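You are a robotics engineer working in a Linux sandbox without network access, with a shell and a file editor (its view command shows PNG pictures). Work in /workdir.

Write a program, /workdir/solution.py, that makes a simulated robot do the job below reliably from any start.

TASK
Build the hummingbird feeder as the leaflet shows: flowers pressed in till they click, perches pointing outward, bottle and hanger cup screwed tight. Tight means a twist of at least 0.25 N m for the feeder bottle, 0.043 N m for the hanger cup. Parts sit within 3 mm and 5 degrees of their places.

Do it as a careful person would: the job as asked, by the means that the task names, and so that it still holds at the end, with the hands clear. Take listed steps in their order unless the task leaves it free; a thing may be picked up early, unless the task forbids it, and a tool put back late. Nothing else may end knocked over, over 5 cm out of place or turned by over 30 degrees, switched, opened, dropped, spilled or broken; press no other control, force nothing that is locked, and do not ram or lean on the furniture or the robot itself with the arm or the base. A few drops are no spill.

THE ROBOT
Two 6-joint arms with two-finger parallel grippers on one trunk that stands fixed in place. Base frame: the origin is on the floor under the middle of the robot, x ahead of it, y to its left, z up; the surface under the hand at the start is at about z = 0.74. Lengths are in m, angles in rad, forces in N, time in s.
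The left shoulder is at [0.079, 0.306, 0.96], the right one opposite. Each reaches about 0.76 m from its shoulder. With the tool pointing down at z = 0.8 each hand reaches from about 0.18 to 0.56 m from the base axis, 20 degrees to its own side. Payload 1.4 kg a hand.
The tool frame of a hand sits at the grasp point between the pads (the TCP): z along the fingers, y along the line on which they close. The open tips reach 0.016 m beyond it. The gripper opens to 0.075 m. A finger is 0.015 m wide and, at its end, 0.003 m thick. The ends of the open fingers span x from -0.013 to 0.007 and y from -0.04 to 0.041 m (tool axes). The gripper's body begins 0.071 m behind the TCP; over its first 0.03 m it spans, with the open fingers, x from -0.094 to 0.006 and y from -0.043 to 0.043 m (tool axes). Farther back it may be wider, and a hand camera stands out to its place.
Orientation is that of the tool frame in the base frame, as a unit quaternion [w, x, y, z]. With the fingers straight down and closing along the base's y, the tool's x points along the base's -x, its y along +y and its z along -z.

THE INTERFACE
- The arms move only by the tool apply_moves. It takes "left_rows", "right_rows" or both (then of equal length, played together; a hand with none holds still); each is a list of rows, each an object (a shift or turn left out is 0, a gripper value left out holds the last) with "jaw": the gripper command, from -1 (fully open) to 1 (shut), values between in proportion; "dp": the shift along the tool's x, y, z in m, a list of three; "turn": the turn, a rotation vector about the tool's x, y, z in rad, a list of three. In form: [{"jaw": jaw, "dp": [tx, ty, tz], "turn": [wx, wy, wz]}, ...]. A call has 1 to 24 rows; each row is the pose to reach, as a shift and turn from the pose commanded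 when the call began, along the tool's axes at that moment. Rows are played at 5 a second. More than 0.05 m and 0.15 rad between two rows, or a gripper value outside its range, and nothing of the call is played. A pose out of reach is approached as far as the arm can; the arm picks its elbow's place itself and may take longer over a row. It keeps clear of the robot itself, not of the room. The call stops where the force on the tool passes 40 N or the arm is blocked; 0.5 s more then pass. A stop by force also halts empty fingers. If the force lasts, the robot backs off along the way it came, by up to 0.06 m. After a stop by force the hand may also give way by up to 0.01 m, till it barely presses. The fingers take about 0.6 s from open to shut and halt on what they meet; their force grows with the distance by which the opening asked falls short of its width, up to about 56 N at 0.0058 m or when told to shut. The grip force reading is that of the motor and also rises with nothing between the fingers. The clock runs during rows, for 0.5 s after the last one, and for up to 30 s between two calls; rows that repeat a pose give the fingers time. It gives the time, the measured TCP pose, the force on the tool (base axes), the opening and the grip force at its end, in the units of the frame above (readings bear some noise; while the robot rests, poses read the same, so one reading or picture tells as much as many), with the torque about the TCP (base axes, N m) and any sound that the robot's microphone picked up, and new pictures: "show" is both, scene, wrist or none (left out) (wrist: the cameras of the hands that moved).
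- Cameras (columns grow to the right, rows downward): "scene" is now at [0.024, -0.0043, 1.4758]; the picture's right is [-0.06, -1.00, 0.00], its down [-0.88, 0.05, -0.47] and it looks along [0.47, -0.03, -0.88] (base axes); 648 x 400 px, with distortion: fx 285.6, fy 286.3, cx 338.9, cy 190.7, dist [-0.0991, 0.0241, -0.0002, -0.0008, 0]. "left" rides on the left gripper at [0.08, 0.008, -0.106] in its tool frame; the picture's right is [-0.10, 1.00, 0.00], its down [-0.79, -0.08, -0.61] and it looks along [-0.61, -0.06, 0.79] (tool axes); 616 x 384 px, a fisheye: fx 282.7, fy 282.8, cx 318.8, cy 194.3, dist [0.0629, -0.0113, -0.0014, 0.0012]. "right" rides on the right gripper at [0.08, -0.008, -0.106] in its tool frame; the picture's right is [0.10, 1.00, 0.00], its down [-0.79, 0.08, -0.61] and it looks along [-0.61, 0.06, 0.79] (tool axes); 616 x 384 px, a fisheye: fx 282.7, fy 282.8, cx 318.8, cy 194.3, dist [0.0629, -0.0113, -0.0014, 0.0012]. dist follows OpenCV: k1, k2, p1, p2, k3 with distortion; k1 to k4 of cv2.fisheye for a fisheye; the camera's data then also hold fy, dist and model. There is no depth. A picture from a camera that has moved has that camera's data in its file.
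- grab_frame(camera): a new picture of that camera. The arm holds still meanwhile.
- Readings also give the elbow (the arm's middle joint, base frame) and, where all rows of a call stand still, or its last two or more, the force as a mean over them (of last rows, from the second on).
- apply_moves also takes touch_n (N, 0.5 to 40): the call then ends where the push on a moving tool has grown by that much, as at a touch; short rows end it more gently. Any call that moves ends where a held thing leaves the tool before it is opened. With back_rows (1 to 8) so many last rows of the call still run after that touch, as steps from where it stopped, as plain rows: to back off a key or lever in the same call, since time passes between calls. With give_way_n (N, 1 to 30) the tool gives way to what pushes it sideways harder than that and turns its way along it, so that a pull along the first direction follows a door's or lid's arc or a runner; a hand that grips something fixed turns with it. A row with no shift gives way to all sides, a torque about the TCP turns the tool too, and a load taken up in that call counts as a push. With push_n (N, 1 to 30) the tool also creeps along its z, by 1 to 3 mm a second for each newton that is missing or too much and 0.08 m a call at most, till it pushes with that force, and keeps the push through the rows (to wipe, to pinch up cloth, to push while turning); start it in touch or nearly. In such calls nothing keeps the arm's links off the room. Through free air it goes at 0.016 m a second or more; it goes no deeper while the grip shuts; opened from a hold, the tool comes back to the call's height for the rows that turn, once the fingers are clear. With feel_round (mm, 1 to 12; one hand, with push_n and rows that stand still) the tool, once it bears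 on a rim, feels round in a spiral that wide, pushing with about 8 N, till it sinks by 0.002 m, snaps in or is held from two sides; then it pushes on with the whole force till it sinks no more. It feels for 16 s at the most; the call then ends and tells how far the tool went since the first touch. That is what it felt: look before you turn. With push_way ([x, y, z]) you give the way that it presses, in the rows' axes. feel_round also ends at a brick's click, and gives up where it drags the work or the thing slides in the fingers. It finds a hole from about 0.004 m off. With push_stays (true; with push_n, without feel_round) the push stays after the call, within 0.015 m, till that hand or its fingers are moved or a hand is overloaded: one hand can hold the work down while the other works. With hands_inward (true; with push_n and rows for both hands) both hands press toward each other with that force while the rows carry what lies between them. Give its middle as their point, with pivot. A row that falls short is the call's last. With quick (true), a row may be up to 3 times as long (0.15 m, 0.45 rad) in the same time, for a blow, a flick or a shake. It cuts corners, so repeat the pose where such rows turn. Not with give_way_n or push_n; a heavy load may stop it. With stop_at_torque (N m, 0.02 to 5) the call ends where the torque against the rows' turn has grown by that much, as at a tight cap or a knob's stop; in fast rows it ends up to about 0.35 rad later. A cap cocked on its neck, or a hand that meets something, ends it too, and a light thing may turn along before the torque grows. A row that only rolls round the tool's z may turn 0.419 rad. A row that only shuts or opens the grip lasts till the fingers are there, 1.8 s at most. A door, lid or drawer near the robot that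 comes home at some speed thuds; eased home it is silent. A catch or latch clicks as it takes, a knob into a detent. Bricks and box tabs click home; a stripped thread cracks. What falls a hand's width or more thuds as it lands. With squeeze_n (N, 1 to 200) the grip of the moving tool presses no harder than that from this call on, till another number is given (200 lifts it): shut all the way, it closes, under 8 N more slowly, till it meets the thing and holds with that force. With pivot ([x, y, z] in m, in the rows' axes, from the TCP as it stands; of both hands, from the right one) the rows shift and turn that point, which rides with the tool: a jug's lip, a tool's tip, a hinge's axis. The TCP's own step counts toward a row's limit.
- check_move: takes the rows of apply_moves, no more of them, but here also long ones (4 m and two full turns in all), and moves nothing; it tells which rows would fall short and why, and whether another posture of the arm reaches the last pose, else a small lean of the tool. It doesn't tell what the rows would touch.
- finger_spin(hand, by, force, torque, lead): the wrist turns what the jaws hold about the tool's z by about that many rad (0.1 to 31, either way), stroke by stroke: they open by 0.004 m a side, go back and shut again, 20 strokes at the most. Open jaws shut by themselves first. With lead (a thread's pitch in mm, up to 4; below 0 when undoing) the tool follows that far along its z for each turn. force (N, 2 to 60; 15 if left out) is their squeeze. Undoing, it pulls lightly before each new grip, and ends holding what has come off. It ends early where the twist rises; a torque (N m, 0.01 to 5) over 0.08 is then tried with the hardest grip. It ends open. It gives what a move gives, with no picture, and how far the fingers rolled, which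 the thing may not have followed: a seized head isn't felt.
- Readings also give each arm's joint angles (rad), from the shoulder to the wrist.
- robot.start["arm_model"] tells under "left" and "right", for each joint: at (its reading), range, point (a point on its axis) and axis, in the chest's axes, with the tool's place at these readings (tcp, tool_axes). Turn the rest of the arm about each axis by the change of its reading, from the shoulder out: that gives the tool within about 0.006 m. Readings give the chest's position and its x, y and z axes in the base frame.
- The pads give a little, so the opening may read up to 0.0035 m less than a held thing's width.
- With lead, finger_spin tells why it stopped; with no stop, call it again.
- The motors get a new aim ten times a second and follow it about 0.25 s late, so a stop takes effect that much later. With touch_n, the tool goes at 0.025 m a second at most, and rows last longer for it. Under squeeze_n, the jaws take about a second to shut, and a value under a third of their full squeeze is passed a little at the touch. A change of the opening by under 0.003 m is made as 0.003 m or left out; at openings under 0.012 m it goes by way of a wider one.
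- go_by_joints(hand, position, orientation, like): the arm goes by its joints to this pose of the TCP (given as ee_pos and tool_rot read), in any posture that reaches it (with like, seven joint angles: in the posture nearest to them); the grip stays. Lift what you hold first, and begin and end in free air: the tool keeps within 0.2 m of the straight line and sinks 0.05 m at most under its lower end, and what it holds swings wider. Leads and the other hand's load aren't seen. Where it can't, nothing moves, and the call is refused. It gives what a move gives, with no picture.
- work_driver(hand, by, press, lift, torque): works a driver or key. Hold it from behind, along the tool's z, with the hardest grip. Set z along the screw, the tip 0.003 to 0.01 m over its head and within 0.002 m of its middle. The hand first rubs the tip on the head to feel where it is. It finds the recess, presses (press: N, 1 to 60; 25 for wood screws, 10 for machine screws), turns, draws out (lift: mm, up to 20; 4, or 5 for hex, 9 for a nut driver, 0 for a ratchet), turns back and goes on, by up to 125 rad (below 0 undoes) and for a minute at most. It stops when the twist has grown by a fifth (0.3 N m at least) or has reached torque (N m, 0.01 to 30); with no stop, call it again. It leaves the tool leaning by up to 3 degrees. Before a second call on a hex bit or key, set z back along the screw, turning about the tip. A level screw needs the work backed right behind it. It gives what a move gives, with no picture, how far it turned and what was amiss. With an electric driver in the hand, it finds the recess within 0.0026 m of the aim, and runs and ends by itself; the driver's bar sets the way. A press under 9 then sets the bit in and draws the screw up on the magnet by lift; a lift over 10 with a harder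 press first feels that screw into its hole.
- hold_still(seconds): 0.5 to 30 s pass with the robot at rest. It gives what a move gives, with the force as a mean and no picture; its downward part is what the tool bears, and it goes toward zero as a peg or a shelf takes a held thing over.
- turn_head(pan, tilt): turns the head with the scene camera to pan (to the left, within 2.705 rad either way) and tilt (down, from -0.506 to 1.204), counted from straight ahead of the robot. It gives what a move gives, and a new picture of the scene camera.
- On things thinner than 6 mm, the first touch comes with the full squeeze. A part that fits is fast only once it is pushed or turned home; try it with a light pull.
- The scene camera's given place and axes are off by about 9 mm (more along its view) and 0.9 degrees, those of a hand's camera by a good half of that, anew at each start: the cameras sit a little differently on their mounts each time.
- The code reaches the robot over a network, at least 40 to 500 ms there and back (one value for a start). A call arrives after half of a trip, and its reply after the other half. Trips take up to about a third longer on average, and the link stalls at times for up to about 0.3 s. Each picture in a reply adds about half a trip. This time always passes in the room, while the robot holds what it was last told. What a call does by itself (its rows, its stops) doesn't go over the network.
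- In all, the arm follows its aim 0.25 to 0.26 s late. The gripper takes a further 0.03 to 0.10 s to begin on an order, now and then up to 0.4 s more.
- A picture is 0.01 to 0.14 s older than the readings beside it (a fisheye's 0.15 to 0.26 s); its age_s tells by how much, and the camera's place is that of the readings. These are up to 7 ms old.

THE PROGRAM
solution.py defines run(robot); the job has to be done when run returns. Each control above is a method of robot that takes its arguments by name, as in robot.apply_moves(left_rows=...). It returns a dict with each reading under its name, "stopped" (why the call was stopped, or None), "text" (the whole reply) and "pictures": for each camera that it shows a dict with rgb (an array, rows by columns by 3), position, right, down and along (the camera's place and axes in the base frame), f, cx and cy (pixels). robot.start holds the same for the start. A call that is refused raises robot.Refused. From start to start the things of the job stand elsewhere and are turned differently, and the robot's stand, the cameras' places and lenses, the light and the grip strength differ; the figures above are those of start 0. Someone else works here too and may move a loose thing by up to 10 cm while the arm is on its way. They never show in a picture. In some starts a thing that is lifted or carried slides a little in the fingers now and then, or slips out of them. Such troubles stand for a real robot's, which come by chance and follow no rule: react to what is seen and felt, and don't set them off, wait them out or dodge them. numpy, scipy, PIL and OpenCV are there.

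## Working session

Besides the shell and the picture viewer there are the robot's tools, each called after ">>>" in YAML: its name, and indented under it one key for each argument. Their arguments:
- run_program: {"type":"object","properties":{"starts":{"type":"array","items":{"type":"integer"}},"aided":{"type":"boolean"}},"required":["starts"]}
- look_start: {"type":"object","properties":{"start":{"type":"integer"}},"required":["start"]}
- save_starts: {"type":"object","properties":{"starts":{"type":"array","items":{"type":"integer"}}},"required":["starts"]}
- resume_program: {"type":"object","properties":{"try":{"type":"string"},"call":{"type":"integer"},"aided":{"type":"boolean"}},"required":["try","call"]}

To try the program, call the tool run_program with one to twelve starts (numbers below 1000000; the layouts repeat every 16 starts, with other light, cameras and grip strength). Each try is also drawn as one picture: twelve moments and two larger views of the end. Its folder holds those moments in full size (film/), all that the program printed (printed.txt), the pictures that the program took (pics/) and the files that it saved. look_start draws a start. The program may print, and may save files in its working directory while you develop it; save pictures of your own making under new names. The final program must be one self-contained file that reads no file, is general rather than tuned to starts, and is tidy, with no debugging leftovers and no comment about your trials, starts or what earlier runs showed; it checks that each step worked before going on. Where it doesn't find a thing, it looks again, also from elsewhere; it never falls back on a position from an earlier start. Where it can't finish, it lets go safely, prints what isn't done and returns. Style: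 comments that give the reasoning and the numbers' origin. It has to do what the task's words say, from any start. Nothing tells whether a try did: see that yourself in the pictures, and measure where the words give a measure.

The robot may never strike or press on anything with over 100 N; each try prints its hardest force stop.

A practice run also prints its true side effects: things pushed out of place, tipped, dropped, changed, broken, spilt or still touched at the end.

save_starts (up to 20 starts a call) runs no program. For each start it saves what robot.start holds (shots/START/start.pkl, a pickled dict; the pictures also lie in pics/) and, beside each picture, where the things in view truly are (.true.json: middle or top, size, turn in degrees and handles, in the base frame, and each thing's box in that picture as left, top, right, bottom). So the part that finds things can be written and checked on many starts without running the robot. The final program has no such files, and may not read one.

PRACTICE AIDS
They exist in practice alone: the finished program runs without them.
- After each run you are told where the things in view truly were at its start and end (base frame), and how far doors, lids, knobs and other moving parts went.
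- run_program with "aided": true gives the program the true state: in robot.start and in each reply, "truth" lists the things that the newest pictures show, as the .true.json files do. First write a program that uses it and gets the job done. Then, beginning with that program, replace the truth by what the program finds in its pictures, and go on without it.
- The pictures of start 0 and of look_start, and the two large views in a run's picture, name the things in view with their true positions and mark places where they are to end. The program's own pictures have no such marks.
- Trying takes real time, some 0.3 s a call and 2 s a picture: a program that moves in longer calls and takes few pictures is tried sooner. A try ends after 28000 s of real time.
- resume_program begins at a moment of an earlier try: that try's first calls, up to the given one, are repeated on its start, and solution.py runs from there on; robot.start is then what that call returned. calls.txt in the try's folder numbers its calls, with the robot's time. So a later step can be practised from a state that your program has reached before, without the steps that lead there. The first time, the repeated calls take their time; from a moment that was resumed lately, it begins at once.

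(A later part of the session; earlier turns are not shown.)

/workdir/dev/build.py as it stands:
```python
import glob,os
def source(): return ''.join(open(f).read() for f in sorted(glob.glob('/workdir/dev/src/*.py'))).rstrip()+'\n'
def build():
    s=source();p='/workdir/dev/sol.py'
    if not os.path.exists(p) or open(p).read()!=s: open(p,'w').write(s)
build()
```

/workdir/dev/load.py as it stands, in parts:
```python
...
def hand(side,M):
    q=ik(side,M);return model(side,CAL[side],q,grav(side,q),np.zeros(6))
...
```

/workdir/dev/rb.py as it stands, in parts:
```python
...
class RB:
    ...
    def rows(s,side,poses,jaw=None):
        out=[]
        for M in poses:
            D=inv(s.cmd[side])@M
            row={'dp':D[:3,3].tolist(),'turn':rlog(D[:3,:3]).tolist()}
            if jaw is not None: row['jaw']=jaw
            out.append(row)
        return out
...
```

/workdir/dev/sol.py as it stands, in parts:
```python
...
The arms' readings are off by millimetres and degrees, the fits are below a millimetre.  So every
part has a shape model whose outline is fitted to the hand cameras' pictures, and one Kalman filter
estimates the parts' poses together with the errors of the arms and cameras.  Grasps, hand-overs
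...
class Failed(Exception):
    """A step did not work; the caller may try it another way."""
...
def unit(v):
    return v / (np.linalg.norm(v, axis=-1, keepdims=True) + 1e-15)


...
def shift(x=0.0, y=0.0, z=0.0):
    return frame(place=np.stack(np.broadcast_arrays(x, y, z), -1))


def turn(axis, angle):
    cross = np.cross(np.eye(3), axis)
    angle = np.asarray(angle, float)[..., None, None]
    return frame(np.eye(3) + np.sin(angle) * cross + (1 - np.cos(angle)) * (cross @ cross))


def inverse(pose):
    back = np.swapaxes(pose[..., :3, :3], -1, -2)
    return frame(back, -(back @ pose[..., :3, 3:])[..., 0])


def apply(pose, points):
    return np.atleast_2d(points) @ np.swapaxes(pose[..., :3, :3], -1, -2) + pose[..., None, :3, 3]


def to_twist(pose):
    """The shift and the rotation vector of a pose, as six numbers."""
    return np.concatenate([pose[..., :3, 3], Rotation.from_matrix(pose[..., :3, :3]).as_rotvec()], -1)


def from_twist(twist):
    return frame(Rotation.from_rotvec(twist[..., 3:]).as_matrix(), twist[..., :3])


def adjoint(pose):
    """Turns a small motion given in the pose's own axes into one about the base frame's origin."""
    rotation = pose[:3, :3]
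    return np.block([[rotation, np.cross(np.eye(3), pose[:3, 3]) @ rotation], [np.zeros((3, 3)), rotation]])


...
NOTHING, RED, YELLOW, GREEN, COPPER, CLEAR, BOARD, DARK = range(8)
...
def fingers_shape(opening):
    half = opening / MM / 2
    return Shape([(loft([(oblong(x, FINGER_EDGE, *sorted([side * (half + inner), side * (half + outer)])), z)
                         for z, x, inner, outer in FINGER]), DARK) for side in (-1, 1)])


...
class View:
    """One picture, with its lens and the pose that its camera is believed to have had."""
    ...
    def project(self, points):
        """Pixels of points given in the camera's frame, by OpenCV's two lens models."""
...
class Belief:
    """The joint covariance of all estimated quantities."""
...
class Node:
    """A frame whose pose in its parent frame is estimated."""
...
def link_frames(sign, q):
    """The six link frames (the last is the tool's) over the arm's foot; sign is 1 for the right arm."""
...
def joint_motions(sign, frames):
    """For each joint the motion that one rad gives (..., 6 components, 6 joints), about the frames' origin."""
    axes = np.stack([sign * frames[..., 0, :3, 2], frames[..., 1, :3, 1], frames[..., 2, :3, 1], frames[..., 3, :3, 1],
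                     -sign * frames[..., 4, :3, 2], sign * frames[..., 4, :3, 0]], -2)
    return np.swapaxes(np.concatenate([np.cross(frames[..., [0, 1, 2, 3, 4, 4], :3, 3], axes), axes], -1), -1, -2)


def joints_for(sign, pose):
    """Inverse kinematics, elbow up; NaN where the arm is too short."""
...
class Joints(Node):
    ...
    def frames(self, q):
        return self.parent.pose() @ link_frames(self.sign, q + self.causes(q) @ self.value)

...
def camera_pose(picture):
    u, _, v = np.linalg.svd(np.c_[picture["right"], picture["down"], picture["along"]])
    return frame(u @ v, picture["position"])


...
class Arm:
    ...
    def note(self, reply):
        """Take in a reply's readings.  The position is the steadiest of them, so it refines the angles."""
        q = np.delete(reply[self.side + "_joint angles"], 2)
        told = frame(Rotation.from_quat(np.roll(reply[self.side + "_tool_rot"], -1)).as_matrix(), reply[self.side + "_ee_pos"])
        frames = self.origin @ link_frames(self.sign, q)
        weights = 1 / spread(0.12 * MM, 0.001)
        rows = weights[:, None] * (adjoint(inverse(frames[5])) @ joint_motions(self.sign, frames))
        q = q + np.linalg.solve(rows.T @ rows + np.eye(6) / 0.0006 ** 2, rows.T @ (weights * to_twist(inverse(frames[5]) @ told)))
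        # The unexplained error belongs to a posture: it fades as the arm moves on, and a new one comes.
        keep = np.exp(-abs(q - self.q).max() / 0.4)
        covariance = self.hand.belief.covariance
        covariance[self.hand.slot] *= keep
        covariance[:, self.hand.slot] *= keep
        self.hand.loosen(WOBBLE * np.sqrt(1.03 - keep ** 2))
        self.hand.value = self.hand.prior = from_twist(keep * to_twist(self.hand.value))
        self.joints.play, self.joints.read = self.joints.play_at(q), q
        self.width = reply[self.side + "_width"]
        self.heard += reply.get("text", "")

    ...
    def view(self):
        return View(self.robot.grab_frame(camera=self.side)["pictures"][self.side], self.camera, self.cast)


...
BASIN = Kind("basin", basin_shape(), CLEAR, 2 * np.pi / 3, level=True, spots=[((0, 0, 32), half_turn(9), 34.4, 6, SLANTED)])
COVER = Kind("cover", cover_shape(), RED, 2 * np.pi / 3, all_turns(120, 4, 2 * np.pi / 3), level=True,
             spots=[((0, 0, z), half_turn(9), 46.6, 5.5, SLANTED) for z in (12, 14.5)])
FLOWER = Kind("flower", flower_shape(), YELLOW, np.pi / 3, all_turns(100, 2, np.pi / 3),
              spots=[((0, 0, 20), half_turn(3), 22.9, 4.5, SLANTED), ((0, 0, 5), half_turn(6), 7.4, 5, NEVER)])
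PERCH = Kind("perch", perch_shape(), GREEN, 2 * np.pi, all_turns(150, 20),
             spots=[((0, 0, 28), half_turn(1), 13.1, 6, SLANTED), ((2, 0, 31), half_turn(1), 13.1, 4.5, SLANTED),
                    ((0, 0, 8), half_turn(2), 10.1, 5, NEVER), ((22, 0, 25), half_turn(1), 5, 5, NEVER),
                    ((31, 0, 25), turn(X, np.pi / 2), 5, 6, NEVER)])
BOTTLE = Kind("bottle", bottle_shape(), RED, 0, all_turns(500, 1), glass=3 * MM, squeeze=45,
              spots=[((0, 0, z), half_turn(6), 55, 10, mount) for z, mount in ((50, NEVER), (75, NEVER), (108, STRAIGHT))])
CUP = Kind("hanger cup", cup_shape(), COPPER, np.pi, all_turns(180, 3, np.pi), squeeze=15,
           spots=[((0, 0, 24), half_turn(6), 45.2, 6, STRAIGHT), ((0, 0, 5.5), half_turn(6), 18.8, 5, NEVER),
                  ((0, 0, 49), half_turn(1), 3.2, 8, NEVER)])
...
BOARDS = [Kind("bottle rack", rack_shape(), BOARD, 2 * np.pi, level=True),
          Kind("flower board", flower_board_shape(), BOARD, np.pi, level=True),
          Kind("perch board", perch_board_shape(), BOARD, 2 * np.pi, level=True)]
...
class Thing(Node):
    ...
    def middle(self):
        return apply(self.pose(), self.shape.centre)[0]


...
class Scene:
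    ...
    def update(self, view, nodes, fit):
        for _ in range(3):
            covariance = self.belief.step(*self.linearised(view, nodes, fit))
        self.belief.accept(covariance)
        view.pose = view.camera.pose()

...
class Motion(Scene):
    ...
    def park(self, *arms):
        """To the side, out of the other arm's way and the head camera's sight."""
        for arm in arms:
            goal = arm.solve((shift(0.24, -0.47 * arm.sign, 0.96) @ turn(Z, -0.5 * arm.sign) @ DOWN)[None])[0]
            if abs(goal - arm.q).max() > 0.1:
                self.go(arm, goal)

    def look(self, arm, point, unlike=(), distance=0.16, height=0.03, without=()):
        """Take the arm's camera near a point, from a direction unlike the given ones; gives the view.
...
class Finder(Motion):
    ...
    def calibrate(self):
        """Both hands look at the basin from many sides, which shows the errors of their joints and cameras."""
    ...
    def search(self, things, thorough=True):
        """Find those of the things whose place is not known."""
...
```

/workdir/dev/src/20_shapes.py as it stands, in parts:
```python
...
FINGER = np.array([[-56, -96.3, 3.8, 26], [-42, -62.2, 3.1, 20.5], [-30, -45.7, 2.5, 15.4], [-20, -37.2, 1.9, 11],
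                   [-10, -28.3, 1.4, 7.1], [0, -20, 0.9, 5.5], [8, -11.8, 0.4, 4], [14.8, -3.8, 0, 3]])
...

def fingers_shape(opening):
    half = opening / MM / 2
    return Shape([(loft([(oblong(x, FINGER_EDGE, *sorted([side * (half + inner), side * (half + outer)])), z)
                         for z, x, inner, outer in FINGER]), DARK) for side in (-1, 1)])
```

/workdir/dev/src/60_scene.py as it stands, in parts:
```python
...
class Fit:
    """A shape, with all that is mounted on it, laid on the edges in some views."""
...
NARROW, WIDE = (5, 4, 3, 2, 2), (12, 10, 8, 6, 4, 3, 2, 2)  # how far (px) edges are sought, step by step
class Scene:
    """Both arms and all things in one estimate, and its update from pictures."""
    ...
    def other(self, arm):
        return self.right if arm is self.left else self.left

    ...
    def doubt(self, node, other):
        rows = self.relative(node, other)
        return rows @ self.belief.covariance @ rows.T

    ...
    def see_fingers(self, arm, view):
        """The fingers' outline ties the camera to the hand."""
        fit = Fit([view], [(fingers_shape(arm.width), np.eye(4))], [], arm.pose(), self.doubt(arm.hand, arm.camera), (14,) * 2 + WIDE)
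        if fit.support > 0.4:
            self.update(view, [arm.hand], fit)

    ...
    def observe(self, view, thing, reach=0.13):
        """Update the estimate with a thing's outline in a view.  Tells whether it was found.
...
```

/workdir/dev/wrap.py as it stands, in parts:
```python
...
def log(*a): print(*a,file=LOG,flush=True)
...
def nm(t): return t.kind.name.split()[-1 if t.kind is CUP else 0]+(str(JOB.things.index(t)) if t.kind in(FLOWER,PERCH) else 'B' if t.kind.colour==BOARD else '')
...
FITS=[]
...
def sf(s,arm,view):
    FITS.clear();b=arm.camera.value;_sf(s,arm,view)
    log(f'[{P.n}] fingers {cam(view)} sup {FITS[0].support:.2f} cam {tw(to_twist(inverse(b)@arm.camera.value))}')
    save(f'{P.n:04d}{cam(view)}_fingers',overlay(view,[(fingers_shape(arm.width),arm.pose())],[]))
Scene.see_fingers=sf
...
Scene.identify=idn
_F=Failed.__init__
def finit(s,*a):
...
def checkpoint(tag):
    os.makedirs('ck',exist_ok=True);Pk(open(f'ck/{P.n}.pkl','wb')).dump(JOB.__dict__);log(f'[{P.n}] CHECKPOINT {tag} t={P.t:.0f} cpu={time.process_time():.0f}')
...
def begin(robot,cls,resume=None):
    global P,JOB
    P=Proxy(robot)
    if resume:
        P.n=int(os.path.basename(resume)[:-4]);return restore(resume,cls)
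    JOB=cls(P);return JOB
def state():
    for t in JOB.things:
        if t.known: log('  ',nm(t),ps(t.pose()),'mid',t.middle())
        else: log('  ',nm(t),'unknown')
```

```bash
cd /workdir/dev; python - <<'E'
import re
p='src/50_arm.py';s=open(p).read()
s=s.replace("np.cross(frames[..., [0, 1, 2, 3, 4, 4], :3, 3], axes)","np.cross(frames[..., :3, 3][..., [0, 1, 2, 3, 4, 4], :], axes)")
open(p,'w').write(s)
E
cat > mock.py <<'E'
"""kinematic mock robot with flat-shaded rendering of my own shapes (catches python errors only)"""
import pickle,numpy as np,cv2,copy
import build
from sol import *
COL={NOTHING:(30,30,30),RED:(170,35,30),YELLOW:(200,165,35),GREEN:(50,90,52),COPPER:(150,72,28),CLEAR:(170,142,135),BOARD:(140,114,82),DARK:(35,35,35)}
class Mock:
    class Refused(Exception): pass
    def __init__(s,start=5,bodies=None):
        s.start=pickle.load(open(f'/workdir/shots/{start}/start.pkl','rb'));s.bodies=bodies or []
        s.q={k:np.delete(np.array(s.start[k+'_joint angles']),2) for k in('left','right')};s.w={k:.075 for k in s.q};s.t=0
        s.mount={k:inverse(s.pose(k))@camera_pose(s.start['pictures'][k]) for k in s.q}
        s.scene=pickle.load(open('/workdir/runs/009_start16/data.pkl','rb'))['pics'][-1]['pic'];s.floor={k:0 for k in s.q}
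    def sg(s,k): return 1 if k=='right' else -1
    def pose(s,k): return shift(0.06,-0.3*s.sg(k),0.92)@link_frames(s.sg(k),s.q[k])[5]
    def reply(s):
        r=dict(stopped=None,text='',pictures={},time_s=s.t)
        for k in s.q:
            M=s.pose(k);r.update({k+'_ee_pos':M[:3,3],k+'_tool_rot':np.roll(Rotation.from_matrix(M[:3,:3]).as_quat(),1),k+'_joint angles':np.insert(s.q[k],2,0),k+'_width':s.w[k],k+'_force':np.zeros(3),k+'_moment':np.zeros(3),k+'_finger_force':0})
        return r
    def apply_moves(s,left_rows=None,right_rows=None,**kw):
        for k,rows in(('left',left_rows),('right',right_rows)):
            if rows:
                assert len(rows)<=24
                Ms=[np.eye(4)]+[from_twist(np.r_[r['dp'],r['turn']]) for r in rows]
                for a,b in zip(Ms,Ms[1:]):
                    d=to_twist(inverse(a)@b);assert np.linalg.norm(d[:3])<=.05 and np.linalg.norm(d[3:])<=.15,d
                q=joints_for(s.sg(k),inverse(shift(0.06,-0.3*s.sg(k),0.92))@s.pose(k)@Ms[-1]);assert np.isfinite(q).all()
                s.q[k]=q;s.w[k]=max((1-rows[-1]['jaw'])/2*.075,s.floor[k]);s.t+=len(rows)*.2+.5
        return s.reply()
    def render(s,pic,M,side=None):
        pic=dict(pic,position=M[:3,3],right=M[:3,0],down=M[:3,1],along=M[:3,2])
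        v=View(pic,Node(Belief(),None,M,np.zeros(6)),np.zeros(2));im=np.zeros_like(pic['rgb']);im[:]=(150,110,71)
        T=[];C=[]
        for sh,P in s.bodies+([(fingers_shape(s.w[side]),s.pose(side))] if side else []):
            V=apply(inverse(M)@P,sh.vertices);N=sh.normals@(inverse(M)@P)[:3,:3].T;t=V[sh.faces];f=((N*t[:,0]).sum(1)<0)&(t[:,:,2]>.02).all(1)
            T.append(t[f]);C.append(np.array([COL[c] for c in sh.colours[f]]).reshape(-1,3)*(0.75+0.25*abs(N[f,2:])))
        T=np.vstack(T);C=np.vstack(C);U=(v.project(T)*16).round().astype(np.int32)
        for i in np.argsort(-np.linalg.norm(T.mean(1),axis=1)): cv2.fillConvexPoly(im,U[i],C[i].tolist(),cv2.LINE_8,4)
        pic['rgb']=im;return pic
    def grab_frame(s,camera): return dict(pictures={camera:s.render(s.start['pictures'][camera],s.pose(camera)@s.mount[camera],camera)})
    def turn_head(s,pan,tilt): return dict(s.reply(),pictures={'scene':s.render(s.scene,camera_pose(s.scene))})
E
cat > t2.py <<'E'
from wrap import *
import wrap,mock
B=[(BASIN.shape,shift(.45,-.05,.74)),(COVER.shape,shift(.35,.2,.74)),(BOTTLE.shape,shift(.3,-.2,.768)@turn(Y,np.pi/2)),(CUP.shape,shift(.35,-.35,.763)@turn(Y,np.pi/2))]
B+=[(FLOWER.shape,shift(x,y,.74)) for x,y in((.5,.1),(.5,.2),(.45,.3))]+[(PERCH.shape,shift(x,y,.742)@turn(Z,x*20)@turn(Y,.6)) for x,y in((.5,-.3),(.4,-.45),(.5,-.5))]+[(BOARDS[1].shape,shift(.58,.2,.74)@turn(Z,1.5))]
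job=begin(mock.Mock(5,B),Finder);job.calibrate();checkpoint('cal');job.search(job.things);checkpoint('s');state()
E
mkdir -p ../tmp/m; cd ../tmp/m; rm -rf log.txt ov; time OMP_NUM_THREADS=1 python ../../dev/t2.py; cut -c1-170 log.txt | head -90
```

```text
[4] obs S basin ok sup 0.13 0.82 n 135 rel [-6.0 -49.3 10.5 mm -0.0 -0.6 0.7 deg] own 50.1 0.1s
[7] fingers L sup 0.86 cam [0.2 0.8 -1.1 mm 0.3 -0.1 0.0 deg]
[7] obs L basin ok sup 0.44 0.79 n 355 rel [10.9 0.7 1.2 mm 0.0 -0.2 -0.6 deg] own 7.6 0.2s
[10] fingers L sup 0.86 cam [0.0 0.0 -0.0 mm -0.0 -0.0 0.0 deg]
[10] obs L basin ok sup 0.77 n 348 rel [-0.2 -2.8 0.7 mm -0.5 -0.0 -0.2 deg] own 2.0 0.1s
[12] fingers L sup 0.84 cam [0.0 -0.0 0.0 mm -0.0 -0.0 0.0 deg]
[12] obs L basin ok sup 0.77 n 359 rel [-0.0 -0.1 0.0 mm 0.0 -0.1 -0.0 deg] own 0.2 0.1s
[15] obs L basin ok sup 0.83 n 442 rel [2.4 -0.8 0.7 mm -0.0 0.1 0.0 deg] own 2.8 0.1s
[17] obs L basin ok sup 0.86 n 519 rel [1.9 0.1 2.1 mm 0.1 -0.3 -0.1 deg] own 1.2 0.1s
[22] fingers R sup 0.86 cam [-0.1 0.5 -1.0 mm 0.2 0.1 -0.0 deg]
[22] obs R basin ok sup 0.79 n 357 rel [0.8 -1.6 1.3 mm -0.2 0.1 -0.1 deg] own 0.8 0.1s
[25] fingers R sup 0.86 cam [-0.0 0.0 -0.0 mm -0.0 0.0 -0.0 deg]
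[25] obs R basin ok sup 0.77 0.77 n 360 rel [-1.1 2.2 -0.3 mm 0.3 0.0 0.2 deg] own 1.1 0.1s
[27] fingers R sup 0.83 cam [-0.0 0.0 0.0 mm 0.0 0.0 0.0 deg]
[27] obs R basin ok sup 0.77 0.77 n 351 rel [-0.2 0.1 0.0 mm -0.1 -0.1 0.1 deg] own 0.2 0.1s
[30] obs R basin ok sup 0.82 n 442 rel [1.5 0.0 0.0 mm 0.3 -0.1 -0.2 deg] own 0.1 0.1s
[32] obs R basin ok sup 0.81 n 392 rel [-1.2 -1.1 0.4 mm -0.1 -0.1 -0.1 deg] own 0.8 0.1s
[32] CHECKPOINT cal t=70 cpu=4
[35] obs S basin ok sup 0.80 n 134 rel [-5.6 0.7 10.0 mm -0.1 -0.1 0.3 deg] own 0.4 0.0s
[40] obs L cover ok sup 0.79 n 264 rel [0.3 -0.9 0.7 mm 0.1 -0.0 -0.4 deg] own 0.7 0.0s
[40] IDENT at [0.339 0.19 ] -> cover(349.1 199.1 0.1 | yaw -0.4 tilt 0.0) [0.78 0.77 0.09 0.06 0.14 0.1  0.12] 0.8s
[43] obs R basin ok sup 0.78 n 238 rel [-0.9 -0.8 0.1 mm -0.0 -0.0 0.0 deg] own 0.2 0.1s
[45] obs R basin ok sup 0.86 n 230 rel [0.1 -0.8 0.2 mm 0.1 0.2 -0.2 deg] own 0.5 0.1s
[45] obs R bottle ok sup 0.77 n 211 rel [-0.5 -1.5 0.1 mm -0.1 -0.0 -3.4 deg] own 0.8 0.0s
[45] IDENT at [ 0.378 -0.2  ] -> bottle(300.4 -199.0 28.7 | yaw -24.3 tilt 89.9) [0.79 0.6  0.28 0.34 0.1 ] 0.8s
[47] obs R bottle ok sup 0.94 n 124 rel [0.0 -2.6 -0.7 mm -0.0 0.1 -0.9 deg] own 0.7 0.0s
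[50] obs R bottle ok sup 0.96 n 91 rel [0.4 0.7 -1.2 mm -0.2 0.1 -0.2 deg] own 0.2 0.0s
[50] obs R cup ok sup 0.93 n 130 rel [-0.5 0.3 -0.8 mm 0.8 -0.2 -0.5 deg] own 0.7 0.0s
[50] IDENT at [ 0.375 -0.35 ] -> cup(349.5 -347.5 23.6 | yaw 131.5 tilt 90.5) [0.93 0.86 0.81 0.36 0.45] 0.9s
[54] obs L flower8 ok sup 0.91 n 83 rel [-1.5 -2.8 3.0 mm -0.2 0.4 -0.3 deg] own 3.0 0.0s
[54] IDENT at [0.507 0.199] -> flower8(497.7 198.2 2.1 | yaw -0.9 tilt 0.2) [0.91 0.47 0.49 0.62 0.91] 0.3s
[56] obs L basin ok sup 0.82 n 76 rel [-0.2 0.0 -0.3 mm 0.0 -0.0 0.1 deg] own 0.2 0.0s
[56] obs L flower8 ok sup 0.90 n 88 rel [-1.4 -1.1 0.1 mm 0.2 0.2 0.3 deg] own 1.2 0.0s
[58] obs L basin ok sup 0.85 n 252 rel [-0.8 1.2 0.3 mm -0.1 0.1 -0.2 deg] own 0.2 0.1s
[58] obs L flower8 NO sup 0.11 n 38 rel [0.0 0.0 0.0 mm 0.0 0.0 0.0 deg] own 0.0 0.0s
[58] obs L flower6 ok sup 0.91 n 87 rel [-1.7 3.1 2.2 mm 0.1 0.4 -0.3 deg] own 3.0 0.0s
[58] IDENT at [0.507 0.1  ] -> flower6(497.4 102.9 1.6 | yaw -1.0 tilt 0.3) [0.93 0.93 0.57 0.92 0.92] 0.3s
[60] obs L cover NO sup 0.00 n 0 rel [0.0 0.0 0.0 mm 0.0 0.0 0.0 deg] own 0.0 0.0s
[60] obs L flower8 ok sup 0.84 n 82 rel [0.4 4.2 -1.3 mm 0.4 0.0 0.0 deg] own 0.9 0.0s
[62] obs L cover NO sup 0.00 n 0 rel [0.0 0.0 0.0 mm 0.0 0.0 0.0 deg] own 0.0 0.0s
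[62] obs L flower8 ok sup 0.91 n 88 rel [0.8 1.0 0.1 mm 0.1 -0.1 0.4 deg] own 0.1 0.0s
[62] obs L flower4 ok sup 0.92 n 84 rel [1.0 -0.5 1.4 mm -0.7 -0.7 0.4 deg] own 1.4 0.0s
[62] IDENT at [0.456 0.301] -> flower4(448.3 296.1 1.4 | yaw -59.6 tilt 0.5) [0.92 0.65 0.56 0.93 0.92] 0.3s
[67] obs R perch9 ok sup 0.85 n 105 rel [-1.6 -0.6 0.5 mm -0.2 0.2 1.7 deg] own 1.0 0.0s
[67] IDENT at [ 0.483 -0.503] -> perch9(501.8 -494.5 0.8 | yaw -148.3 tilt 34.2) [0.85 0.36 0.2  0.39 0.83] 1.2s
[69] obs R bottle NO sup 0.00 n 0 rel [0.0 0.0 0.0 mm 0.0 0.0 0.0 deg] own 0.0 0.0s
[69] obs R cup ok sup 0.84 n 147 rel [0.2 0.3 2.1 mm -0.4 -0.4 -0.1 deg] own 0.7 0.0s
[72] obs R bottle NO sup 0.00 n 0 rel [0.0 0.0 0.0 mm 0.0 0.0 0.0 deg] own 0.0 0.0s
[72] obs R cup NO sup 0.00 n 0 rel [0.0 0.0 0.0 mm 0.0 0.0 0.0 deg] own 0.0 0.0s
[72] obs R perch7 ok sup 0.80 n 117 rel [0.2 -0.7 -1.0 mm -1.9 -0.5 0.2 deg] own 0.9 0.0s
[72] IDENT at [ 0.483 -0.308] -> perch7(499.1 -295.7 1.5 | yaw -147.5 tilt 33.4) [0.83 0.42 0.51 0.45 0.52] 1.3s
[74] obs R cup ok sup 0.93 n 70 rel [0.5 -0.3 -0.4 mm 0.2 -0.0 -0.4 deg] own 0.2 0.0s
[74] obs R perch9 ok sup 0.86 n 102 rel [2.1 0.3 0.6 mm 0.0 -0.1 0.0 deg] own 1.1 0.0s
[77] obs R cup ok sup 0.84 n 144 rel [-0.2 -1.6 -0.1 mm -0.1 0.0 -0.1 deg] own 0.2 0.0s
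[77] obs R perch9 ok sup 0.85 n 58 rel [1.0 -1.6 0.4 mm -0.6 0.1 -0.2 deg] own 1.3 0.0s
[77] obs R perch5 ok sup 0.87 n 107 rel [-1.0 0.4 0.3 mm -0.8 -0.3 0.3 deg] own 0.9 0.0s
[77] IDENT at [ 0.396 -0.428] -> perch5(400.7 -447.0 2.3 | yaw 99.2 tilt 33.6) [0.89 0.42 0.89 0.89 0.34] 1.3s
[79] obs L flower6 NO sup 0.33 n 88 rel [0.0 0.0 0.0 mm 0.0 0.0 0.0 deg] own 0.0 0.0s
[79] obs L flower8 ok sup 0.87 n 86 rel [-0.1 -1.5 0.6 mm -0.0 0.0 0.0 deg] own 0.5 0.0s
[81] obs L flower6 ok sup 0.91 n 87 rel [0.8 0.1 1.5 mm -0.3 -0.1 -0.1 deg] own 0.3 0.0s
[81] obs L flower8 NO sup 0.00 n 0 rel [0.0 0.0 0.0 mm 0.0 0.0 0.0 deg] own 0.0 0.0s
[81] obs L flowerB NO sup 0.39 n 211 rel [0.0 0.0 0.0 mm 0.0 0.0 0.0 deg] own 0.0 0.0s
[81] IDENT at [0.573 0.142] -> flowerB(579.2 199.7 0.0 | yaw 85.6 tilt 0.0) [0.05 0.06 0.46 0.06 0.28 0.24] 1.0s
[81] CHECKPOINT s t=161 cpu=15
   basin (449.4 -48.7 -0.3 | yaw 0.2 tilt 0.1) mid [ 0.458 -0.049  0.759]
   cover (349.4 198.9 0.3 | yaw -0.5 tilt 0.0) mid [0.349 0.199 0.749]
   bottle (300.9 -198.8 28.4 | yaw -86.5 tilt 90.0) mid [ 0.374 -0.199  0.768]
   cup (350.9 -347.4 23.2 | yaw 137.3 tilt 90.3) mid [ 0.379 -0.347  0.763]
   flower4 (448.1 295.9 1.3 | yaw -59.7 tilt 0.5) mid [0.448 0.296 0.753]
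   perch5 (400.7 -447.0 2.3 | yaw 99.2 tilt 33.6) mid [ 0.397 -0.426  0.748]
   flower6 (497.1 103.0 1.4 | yaw -1.0 tilt 0.5) mid [0.497 0.103 0.753]
   perch7 (499.7 -295.2 1.5 | yaw -147.4 tilt 33.4) mid [ 0.482 -0.307  0.748]
   flower8 (496.9 197.8 1.6 | yaw -0.4 tilt 0.1) mid [0.497 0.198 0.753]
   perch9 (499.7 -494.6 0.7 | yaw -148.2 tilt 34.2) mid [ 0.481 -0.506  0.747]
   bottleB unknown
   flowerB (579.2 199.7 0.0 | yaw 85.6 tilt 0.0) mid [0.579 0.2   0.751]
   perchB unknown
real	0m14.884s
user	0m14.488s
sys	0m0.237s
```

>>> run_program:
  starts: [5]

```text
start 5: the program ran to its end; ended at 349 s after 156 calls; force stops 0; side effects: none; picture: runs/011_start5/film.png
truly, at the start (base frame, m): feeder basin middle [0.417, -0.17, 0.76], turned -90.0 degrees; feeder cover middle [0.274, 0.066, 0.749], turned 124.0 degrees; feeder perch middle [0.44, -0.293, 0.75], turned -40.0 degrees; feeder perch middle [0.389, -0.544, 0.747], turned 87.0 degrees; feeder perch middle [0.485, -0.41, 0.751], turned 160.0 degrees; feeder flower middle [0.274, -0.065, 0.752], turned -139.0 degrees; feeder flower middle [0.498, 0.204, 0.752], turned -34.0 degrees; feeder flower middle [0.386, 0.08, 0.752], turned 31.0 degrees; feeder bottle middle [0.29, -0.201, 0.768], turned 42.0 degrees; hanger cup middle [0.261, -0.406, 0.763], turned -107.0 degrees; bottle rack middle [0.33, -0.36, 0.755], turned -90.0 degrees; perch board middle [0.455, -0.43, 0.755], turned -90.0 degrees; flower board middle [0.465, 0.119, 0.752], turned -85.0 degrees; water filter leaflet middle [0.631, -0.39, 0.873], turned 90.0 degrees; feeder leaflet middle [0.629, 0.05, 0.873], turned -90.0 degrees
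truly, at the end (base frame, m): feeder basin middle [0.417, -0.17, 0.76], turned -90.0 degrees; feeder cover middle [0.274, 0.066, 0.749], turned 124.0 degrees; feeder perch middle [0.44, -0.293, 0.75], turned -40.0 degrees; feeder perch middle [0.389, -0.544, 0.747], turned 87.0 degrees; feeder perch middle [0.485, -0.41, 0.751], turned 160.0 degrees; feeder flower middle [0.274, -0.065, 0.752], turned -139.0 degrees; feeder flower middle [0.498, 0.204, 0.752], turned -34.0 degrees; feeder flower middle [0.386, 0.08, 0.752], turned 31.0 degrees; feeder bottle middle [0.29, -0.201, 0.768], turned 42.0 degrees; hanger cup middle [0.261, -0.406, 0.763], turned -107.0 degrees; flower board middle [0.465, 0.119, 0.752], turned -85.0 degrees; perch board middle [0.455, -0.43, 0.755], turned -90.0 degrees; bottle rack middle [0.33, -0.36, 0.755], turned -90.0 degrees; feeder leaflet middle [0.629, 0.05, 0.873], turned -90.0 degrees; water filter leaflet middle [0.632, -0.39, 0.873], turned 90.0 degrees; new diaphragm middle [0.36, -0.83, 0.749], turned -90.0 degrees
```

```bash
cd /workdir; cut -c1-150 runs/011_start5/log.txt | grep -v "n 0 rel" | head -120
```

```text
[4] obs S basin ok sup 0.05 0.10 0.84 n 136 rel [-37.5 -170.1 -4.8 mm -0.0 0.1 61.6 deg] own 173.6 0.1s
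[8] fingers L sup 0.33 cam [0.0 0.0 0.0 mm 0.0 0.0 0.0 deg]
[8] obs L basin ok sup 0.22 0.21 0.86 n 360 rel [-4.1 -24.8 7.4 mm -0.5 3.1 0.7 deg] own 6.8 0.2s
[10] fingers L sup 0.39 cam [0.0 0.0 0.0 mm 0.0 0.0 0.0 deg]
[10] obs L basin ok sup 0.85 n 353 rel [-0.8 0.8 1.1 mm -0.4 0.2 -0.1 deg] own 1.3 0.1s
[13] fingers L sup 0.29 cam [0.0 0.0 0.0 mm 0.0 0.0 0.0 deg]
[13] obs L basin ok sup 0.31 0.85 n 362 rel [-3.2 6.5 -0.2 mm 0.9 0.2 -0.5 deg] own 2.2 0.2s
[15] obs L basin ok sup 0.88 n 376 rel [-4.8 1.8 0.9 mm -0.1 0.0 -0.5 deg] own 5.3 0.1s
[19] obs L basin ok sup 0.91 n 452 rel [-1.2 -0.1 -0.7 mm -0.1 0.1 -0.2 deg] own 0.9 0.1s
[23] fingers R sup 0.55 cam [-1.6 1.3 13.6 mm -0.3 0.1 -0.1 deg]
[23] obs R basin ok sup 0.19 0.90 n 357 rel [8.5 -17.1 0.8 mm -3.6 -1.4 -0.6 deg] own 3.3 0.2s
[26] fingers R sup 0.48 cam [-0.3 -0.1 0.0 mm -0.1 0.1 -0.0 deg]
[26] obs R basin ok sup 0.92 n 396 rel [2.2 1.1 2.5 mm -0.1 0.3 0.1 deg] own 3.9 0.1s
[28] fingers R sup 0.45 cam [0.1 -0.0 0.0 mm -0.0 -0.0 0.0 deg]
[28] obs R basin ok sup 0.91 n 416 rel [0.3 -1.5 2.2 mm 0.5 0.3 -0.4 deg] own 1.8 0.1s
[31] obs R basin ok sup 0.78 n 442 rel [-0.0 0.5 2.2 mm -0.2 -0.4 -0.3 deg] own 0.8 0.1s
[34] obs R basin ok sup 0.91 n 409 rel [0.5 -0.8 0.4 mm 0.2 0.1 0.0 deg] own 0.5 0.1s
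[34] CHECKPOINT cal t=81 cpu=4
[37] obs S basin ok sup 0.85 n 135 rel [1.2 -6.3 -4.1 mm -0.2 0.1 0.3 deg] own 0.3 0.0s
[43] IDENT at [0.243 0.061] -> None [0.34 0.31 0.37 0.32 0.31 0.3  0.22 0.28 0.21 0.26 0.15 0.18] 1.5s
[46] obs R basin ok sup 0.79 n 247 rel [-2.2 1.7 -1.3 mm -0.0 0.0 0.1 deg] own 0.2 0.1s
[49] obs R basin ok sup 0.85 n 321 rel [-0.6 2.8 0.3 mm 0.2 0.1 0.4 deg] own 0.3 0.1s
[49] obs R bottle ok sup 0.70 n 159 rel [3.9 4.1 -0.5 mm 2.3 -2.3 0.4 deg] own 3.4 0.0s
[49] IDENT at [ 0.273 -0.206] -> bottle(324.9 -148.0 24.0 | yaw -109.0 tilt 88.6) [0.12 0.13 0.17 0.15 0.15 0.14 0.17 0.56 0.44 0.17 0.43 0.19] 2.0s
[54] obs R cup ok sup 0.81 n 174 rel [0.2 0.1 -0.0 mm -0.0 -0.1 -0.8 deg] own 0.2 0.0s
[54] IDENT at [ 0.258 -0.404] -> cup(250.2 -377.8 22.3 | yaw -72.2 tilt 89.3) [0.81 0.72 0.4  0.36 0.66] 1.0s
[59] IDENT at [0.474 0.205] -> None [0.43 0.34 0.38 0.37 0.41] 0.3s
[64] obs L flower8 ok sup 0.89 n 85 rel [2.0 -4.9 -5.0 mm 0.4 0.8 0.8 deg] own 3.9 0.0s
[64] IDENT at [0.366 0.079] -> flower8(358.1 82.5 -1.0 | yaw 1.3 tilt 1.5) [0.57 0.61 0.41 0.41 0.38] 0.3s
[68] obs R basin ok sup 0.88 n 220 rel [-0.0 -0.2 -0.1 mm -0.1 -0.4 -0.2 deg] own 0.1 0.1s
[68] obs R bottle NO sup 0.26 n 53 rel [0.0 0.0 0.0 mm 0.0 0.0 0.0 deg] own 0.0 0.0s
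[71] obs R bottle ok sup 0.39 n 32 rel [-0.8 1.3 -0.5 mm -0.5 0.1 1.8 deg] own 0.2 0.0s
[71] obs R flower6 ok sup 0.86 n 86 rel [0.6 0.6 1.4 mm 1.5 0.8 0.5 deg] own 0.9 0.0s
[71] IDENT at [ 0.258 -0.068] -> flower6(252.7 -58.5 0.5 | yaw 12.0 tilt 1.4) [0.86 0.85 0.86 0.85 0.83] 0.3s
[76] IDENT at [ 0.387 -0.518] -> None [0.04 0.06 0.02 0.03 0.05] 0.3s
[78] obs R basin ok sup 0.67 n 259 rel [-2.5 -2.4 -2.3 mm -0.5 0.4 -0.0 deg] own 0.6 0.1s
[80] obs R basin ok sup 0.87 n 317 rel [-2.7 -0.3 -0.5 mm -0.1 0.2 0.2 deg] own 0.3 0.1s
[80] IDENT at [ 0.435 -0.305] -> None [0.06 0.05 0.03 0.03 0.04] 0.3s
[82] obs R basin ok sup 0.89 n 194 rel [-1.1 -0.8 0.0 mm -0.1 0.0 -0.1 deg] own 0.1 0.0s
[84] obs R basin ok sup 0.67 n 294 rel [-1.6 -1.2 -1.7 mm -0.2 0.2 0.0 deg] own 0.2 0.1s
[84] obs R perch9 ok sup 0.86 n 126 rel [-0.1 -0.1 -0.4 mm -0.7 0.3 -0.5 deg] own 0.4 0.0s
[84] IDENT at [ 0.423 -0.287] -> perch9(400.4 -276.8 2.2 | yaw -40.7 tilt 32.8) [0.87 0.53 0.87 0.61 0.42] 1.3s
[89] obs R perch7 ok sup 0.86 n 101 rel [-0.4 1.3 0.5 mm 3.1 0.9 0.1 deg] own 0.7 0.0s
[89] IDENT at [ 0.381 -0.548] -> perch7(371.7 -561.2 2.3 | yaw 88.6 tilt 37.1) [0.87 0.67 0.58 0.53 0.88] 1.2s
[94] obs R perch5 ok sup 0.81 n 116 rel [-0.3 -1.5 -1.7 mm 0.1 0.1 -0.1 deg] own 1.6 0.0s
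[94] IDENT at [ 0.48 -0.41] -> perch5(487.5 -407.8 -0.3 | yaw 161.0 tilt 23.7) [0.82 0.59 0.8  0.6  0.54] 1.3s
[99] obs L flower8 NO sup 0.12 n 85 rel [0.0 0.0 0.0 mm 0.0 0.0 0.0 deg] own 0.0 0.0s
[99] obs L flowerB ok sup 0.52 n 244 rel [1.0 -3.5 1.1 mm -0.4 0.1 -0.3 deg] own 2.4 0.0s
[99] IDENT at [0.435 0.088] -> flowerB(445.1 117.6 0.3 | yaw 95.2 tilt 0.0) [0.39 0.36 0.54 0.21 0.34 0.32] 0.9s
[101] obs R cup ok sup 0.69 n 12 rel [-0.5 0.0 -0.5 mm 0.0 0.0 0.0 deg] own 0.2 0.0s
[104] obs R cup ok sup 0.55 n 105 rel [0.0 0.9 0.2 mm 0.1 0.1 0.1 deg] own 0.2 0.0s
[104] obs R bottleB ok sup 0.75 n 245 rel [1.3 0.1 -1.1 mm 0.2 0.4 -0.2 deg] own 1.6 0.0s
[104] IDENT at [ 0.318 -0.416] -> bottleB(310.5 -356.2 -0.5 | yaw -89.5 tilt 0.1) [0.75 0.63 0.32 0.34] 0.8s
[106] obs R perch5 ok sup 0.76 n 96 rel [-1.0 2.4 -1.2 mm 0.6 0.3 -0.2 deg] own 1.0 0.0s
[106] obs R perch7 ok sup 0.80 n 33 rel [-0.6 0.4 -0.6 mm 0.4 0.2 -0.3 deg] own 0.6 0.0s
[108] obs R perch5 ok sup 0.53 n 102 rel [-1.4 0.1 0.7 mm 0.0 0.2 -0.1 deg] own 0.3 0.0s
[108] obs R perch7 ok sup 0.82 n 85 rel [-0.1 -0.8 0.7 mm -1.4 -0.3 -0.1 deg] own 0.7 0.0s
[108] obs R perchB ok sup 0.70 n 292 rel [-1.0 1.8 -1.0 mm -0.5 0.0 0.3 deg] own 2.0 0.1s
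[108] IDENT at [ 0.447 -0.47 ] -> perchB(439.4 -422.7 -0.4 | yaw -88.7 tilt 0.1) [0.83 0.66] 0.5s
[117] obs L flower6 NO sup 0.13 n 85 rel [0.0 0.0 0.0 mm 0.0 0.0 0.0 deg] own 0.0 0.0s
[117] obs L flower8 NO sup 0.12 n 83 rel [0.0 0.0 0.0 mm 0.0 0.0 0.0 deg] own 0.0 0.0s
[120] obs L flower6 NO sup 0.16 n 36 rel [0.0 0.0 0.0 mm 0.0 0.0 0.0 deg] own 0.0 0.0s
[120] obs L flower8 NO sup 0.30 n 84 rel [0.0 0.0 0.0 mm 0.0 0.0 0.0 deg] own 0.0 0.0s
[120] obs L cover ok sup 0.85 n 291 rel [2.4 -0.1 -6.1 mm 0.2 -0.3 -0.2 deg] own 2.5 0.0s
[120] IDENT at [0.258 0.037] -> cover(253.8 74.7 -1.6 | yaw 34.9 tilt 0.1) [0.61 0.43] 0.2s
[125] IDENT at [0.486 0.244] -> None [0.29 0.29 0.32 0.29 0.27] 0.3s
[135] IDENT at [0.489 0.262] -> None [0.37 0.39 0.18 0.19 0.22] 0.3s
[142] IDENT at [0.48  0.238] -> None [0.3  0.29 0.28 0.31 0.28] 0.3s
[149] IDENT at [0.477 0.238] -> None [0.26 0.36 0.26 0.34 0.31] 0.3s
[156] obs L flower4 ok sup 0.89 n 82 rel [2.6 1.0 -1.4 mm 0.6 -1.3 0.1 deg] own 1.8 0.0s
[156] IDENT at [0.474 0.229] -> flower4(473.3 198.7 3.1 | yaw -63.6 tilt 1.3) [0.42 0.59 0.58 0.46 0.42] 0.3s
[156] CHECKPOINT survey t=348 cpu=23
   basin (403.5 -164.3 1.3 | yaw 60.8 tilt 0.1) mid [ 0.408 -0.157  0.761]
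   cover (253.5 74.6 -1.5 | yaw 34.9 tilt 0.1) mid [0.253 0.075 0.747]
   bottle (323.9 -146.8 24.5 | yaw -74.1 tilt 88.6) mid [ 0.27  -0.197  0.766]
   cup (250.3 -375.0 23.8 | yaw -47.8 tilt 89.7) mid [ 0.242 -0.402  0.764]
   flower4 (473.3 198.7 3.1 | yaw -63.6 tilt 1.3) mid [0.474 0.199 0.755]
   perch5 (487.7 -408.8 0.3 | yaw 160.9 tilt 23.9) mid [ 0.468 -0.402  0.75 ]
   flower6 (252.2 -59.2 0.3 | yaw 11.6 tilt 1.2) mid [ 0.252 -0.059  0.752]
   perch7 (371.7 -561.7 3.4 | yaw 88.0 tilt 36.8) mid [ 0.373 -0.54   0.748]
   flower8 (358.6 82.4 0.4 | yaw 1.1 tilt 1.4) mid [0.359 0.082 0.752]
   perch9 (400.1 -276.6 2.8 | yaw -40.7 tilt 32.8) mid [ 0.419 -0.286  0.75 ]
   bottleB (310.0 -355.6 -0.4 | yaw -89.4 tilt 0.1) mid [ 0.31  -0.356  0.754]
   flowerB (444.3 117.5 0.6 | yaw 95.0 tilt 0.0) mid [0.444 0.118 0.752]
   perchB (439.3 -422.5 -0.4 | yaw -88.7 tilt 0.2) mid [ 0.439 -0.423  0.754]
0.18800000000000006 [0.44  0.44  0.44  0.528 0.532 0.528 0.528 0.528 0.528 0.528 0.524 0.524 0.524 0.524 0.524 0.524 0.524 0.524 0.524 0.52  0.52  0.5
 0.512 0.512 0.512 0.508 0.508 0.508 0.508 0.508 0.504 0.504 0.504 0.504 0.504 0.504 0.504 0.508 0.508 0.568 0.636 0.7   0.768 0.828 0.868 9.    9.   
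```

```bash
cd /workdir; cat > dev/ov.py <<'E'
import sys,glob,cv2,numpy as np
def tile(ims,cols,out):
    h=max(i.shape[0] for i in ims);w=max(i.shape[1] for i in ims)
    ims=[cv2.copyMakeBorder(i,0,h-i.shape[0],0,w-i.shape[1],0) for i in ims]
    while len(ims)%cols: ims.append(np.zeros_like(ims[0]))
    cv2.imwrite(out,np.vstack([np.hstack(ims[i:i+cols]) for i in range(0,len(ims),cols)]))
run=glob.glob(f'/workdir/runs/{sys.argv[1]}_*')[0];ims=[]
for pat in sys.argv[2:]:
    if pat[0]=='p':
        for f in sorted(glob.glob(f'{run}/pics/{int(pat[1:]):03d}_*.png')):
            im=cv2.imread(f);cv2.putText(im,f.split('/')[-1],(3,12),0,.45,(255,255,255),1);ims.append(im)
    elif '-' in pat:
        a,b=map(int,pat.split('-'));ims+=[cv2.imread(f) for f in sorted(glob.glob(f'{run}/ov/*')) if a<=int(f.split('/')[-1][:4])<=b]
    else: ims+=[cv2.imread(f) for f in sorted(glob.glob(f'{run}/ov/*{pat}*'))]
print(len(ims));tile(ims,min(len(ims),4 if ims[0].shape[1]<400 else 2),'/workdir/tmp/a.png')
E
python dev/ov.py 011 fingers 0015L 0034R
```

```text
8
```

View /workdir/tmp/a.png

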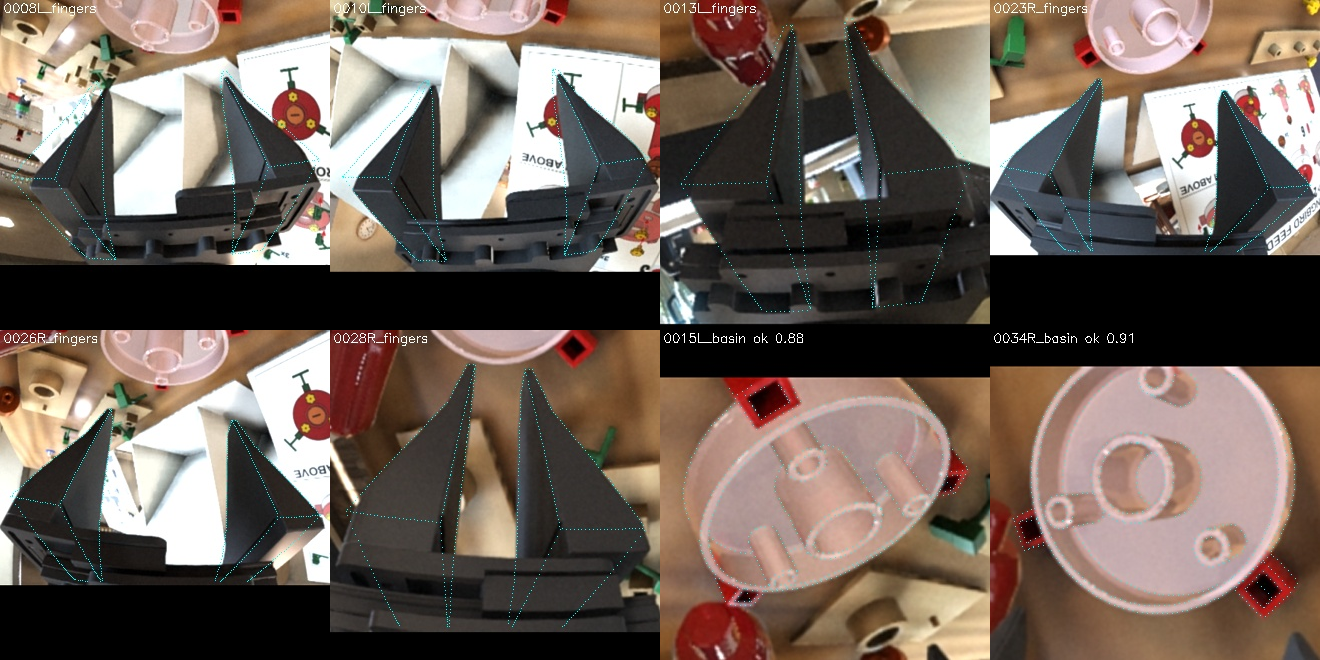

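```bash
cd /workdir/dev; python - <<'E'
def sub(p,a,b):
    s=open(p).read();assert a in s,(p,a);open(p,'w').write(s.replace(a,b))
sub('src/20_shapes.py','def fingers_shape(opening):','def fingers_shape(opening, sections=FINGER):')
sub('src/20_shapes.py','outer in FINGER]), DARK)','outer in sections]), DARK)')
sub('src/60_scene.py','''        """The fingers' outline ties the camera to the hand."""
        fit = Fit([view], [(fingers_shape(arm.width), np.eye(4))], [], arm.pose(), self.doubt(arm.hand, arm.camera), (14,) * 2 + WIDE)
        if fit.support > 0.4:
''','''        """The outline of the fingers' front half, where they stand free, ties the camera to the hand."""
        tips, prior = [(fingers_shape(arm.width, FINGER[2:]), np.eye(4))], self.doubt(arm.hand, arm.camera)
        # The camera is least sure along its view.
        fit = max((Fit([view], tips, [], shift(*view.pose[:3, 2] * off) @ arm.pose(), prior, WIDE) for off in (0, -0.012, 0.012)),
                  key=lambda fit: fit.support)
        if fit.support > 0.5:
''')
sub('wrap.py',"sup {FITS[0].support:.2f} cam","sup {max(f.support for f in FITS):.2f} cam")
sub('wrap.py',"[(fingers_shape(arm.width),arm.pose())],[]","[(fingers_shape(arm.width,FINGER[2:]),arm.pose())],[]")
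sub('wrap.py',"_F=Failed.__init__",'''REC=open('rec.pkl','ab')
_up=Scene.update
def up(s,view,nodes,fit):
    if view.camera is not s.head:
        arm=s.left if view.camera is s.left.camera else s.right;own=adjoint(fit.measured[0]);H=own.T@fit.terms[0][0]@own
        pickle.dump(dict(n=P.n,side=arm.side,q=arm.q,aim=arm.aim,play=arm.joints.play,width=arm.width,thing=nm(nodes[0]) if isinstance(nodes[0],Thing) else 'fingers',
            rel=inverse(view.pose)@fit.pose,H=H,sup=fit.support,world=fit.pose,mount=arm.camera.value,parent=nodes[0].parent is not None),REC);REC.flush()
    _up(s,view,nodes,fit)
Scene.update=up
_F=Failed.__init__''')
E
cat > ../solution.py <<'E'
import sys; sys.path.insert(0,'/workdir/dev')
from wrap import *
import wrap
def run(robot):
    job=begin(robot,Finder)
    try:
        job.calibrate(); checkpoint('cal')
        job.search([job.cover,job.cup],False); state()
        rng=np.random.default_rng(1)
        for arm,ths in ((job.left,[job.basin,job.cover]),(job.right,[job.basin,job.cover,job.cup])):
            job.park(job.other(arm))
            for th in ths*2:
                if not th.known: continue
                ways=[]
                for k in range(5):
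                    if ths.index(th)==2 and k>2: break
                    try: v=job.look(arm,th.middle(),ways[-3:]+[unit(rng.normal(size=3)*[1,1,.3]-[0,0,1])],0.16,0.06)
                    except Failed: break
                    ways.append(unit(th.middle()-v.pose[:3,3])); job.observe(v,th)
                    if k==0: job.see_fingers(arm,v)
        state()
    except Exception:
        log(traceback.format_exc()); print('EXC')
E
```

```text
(no output)
```

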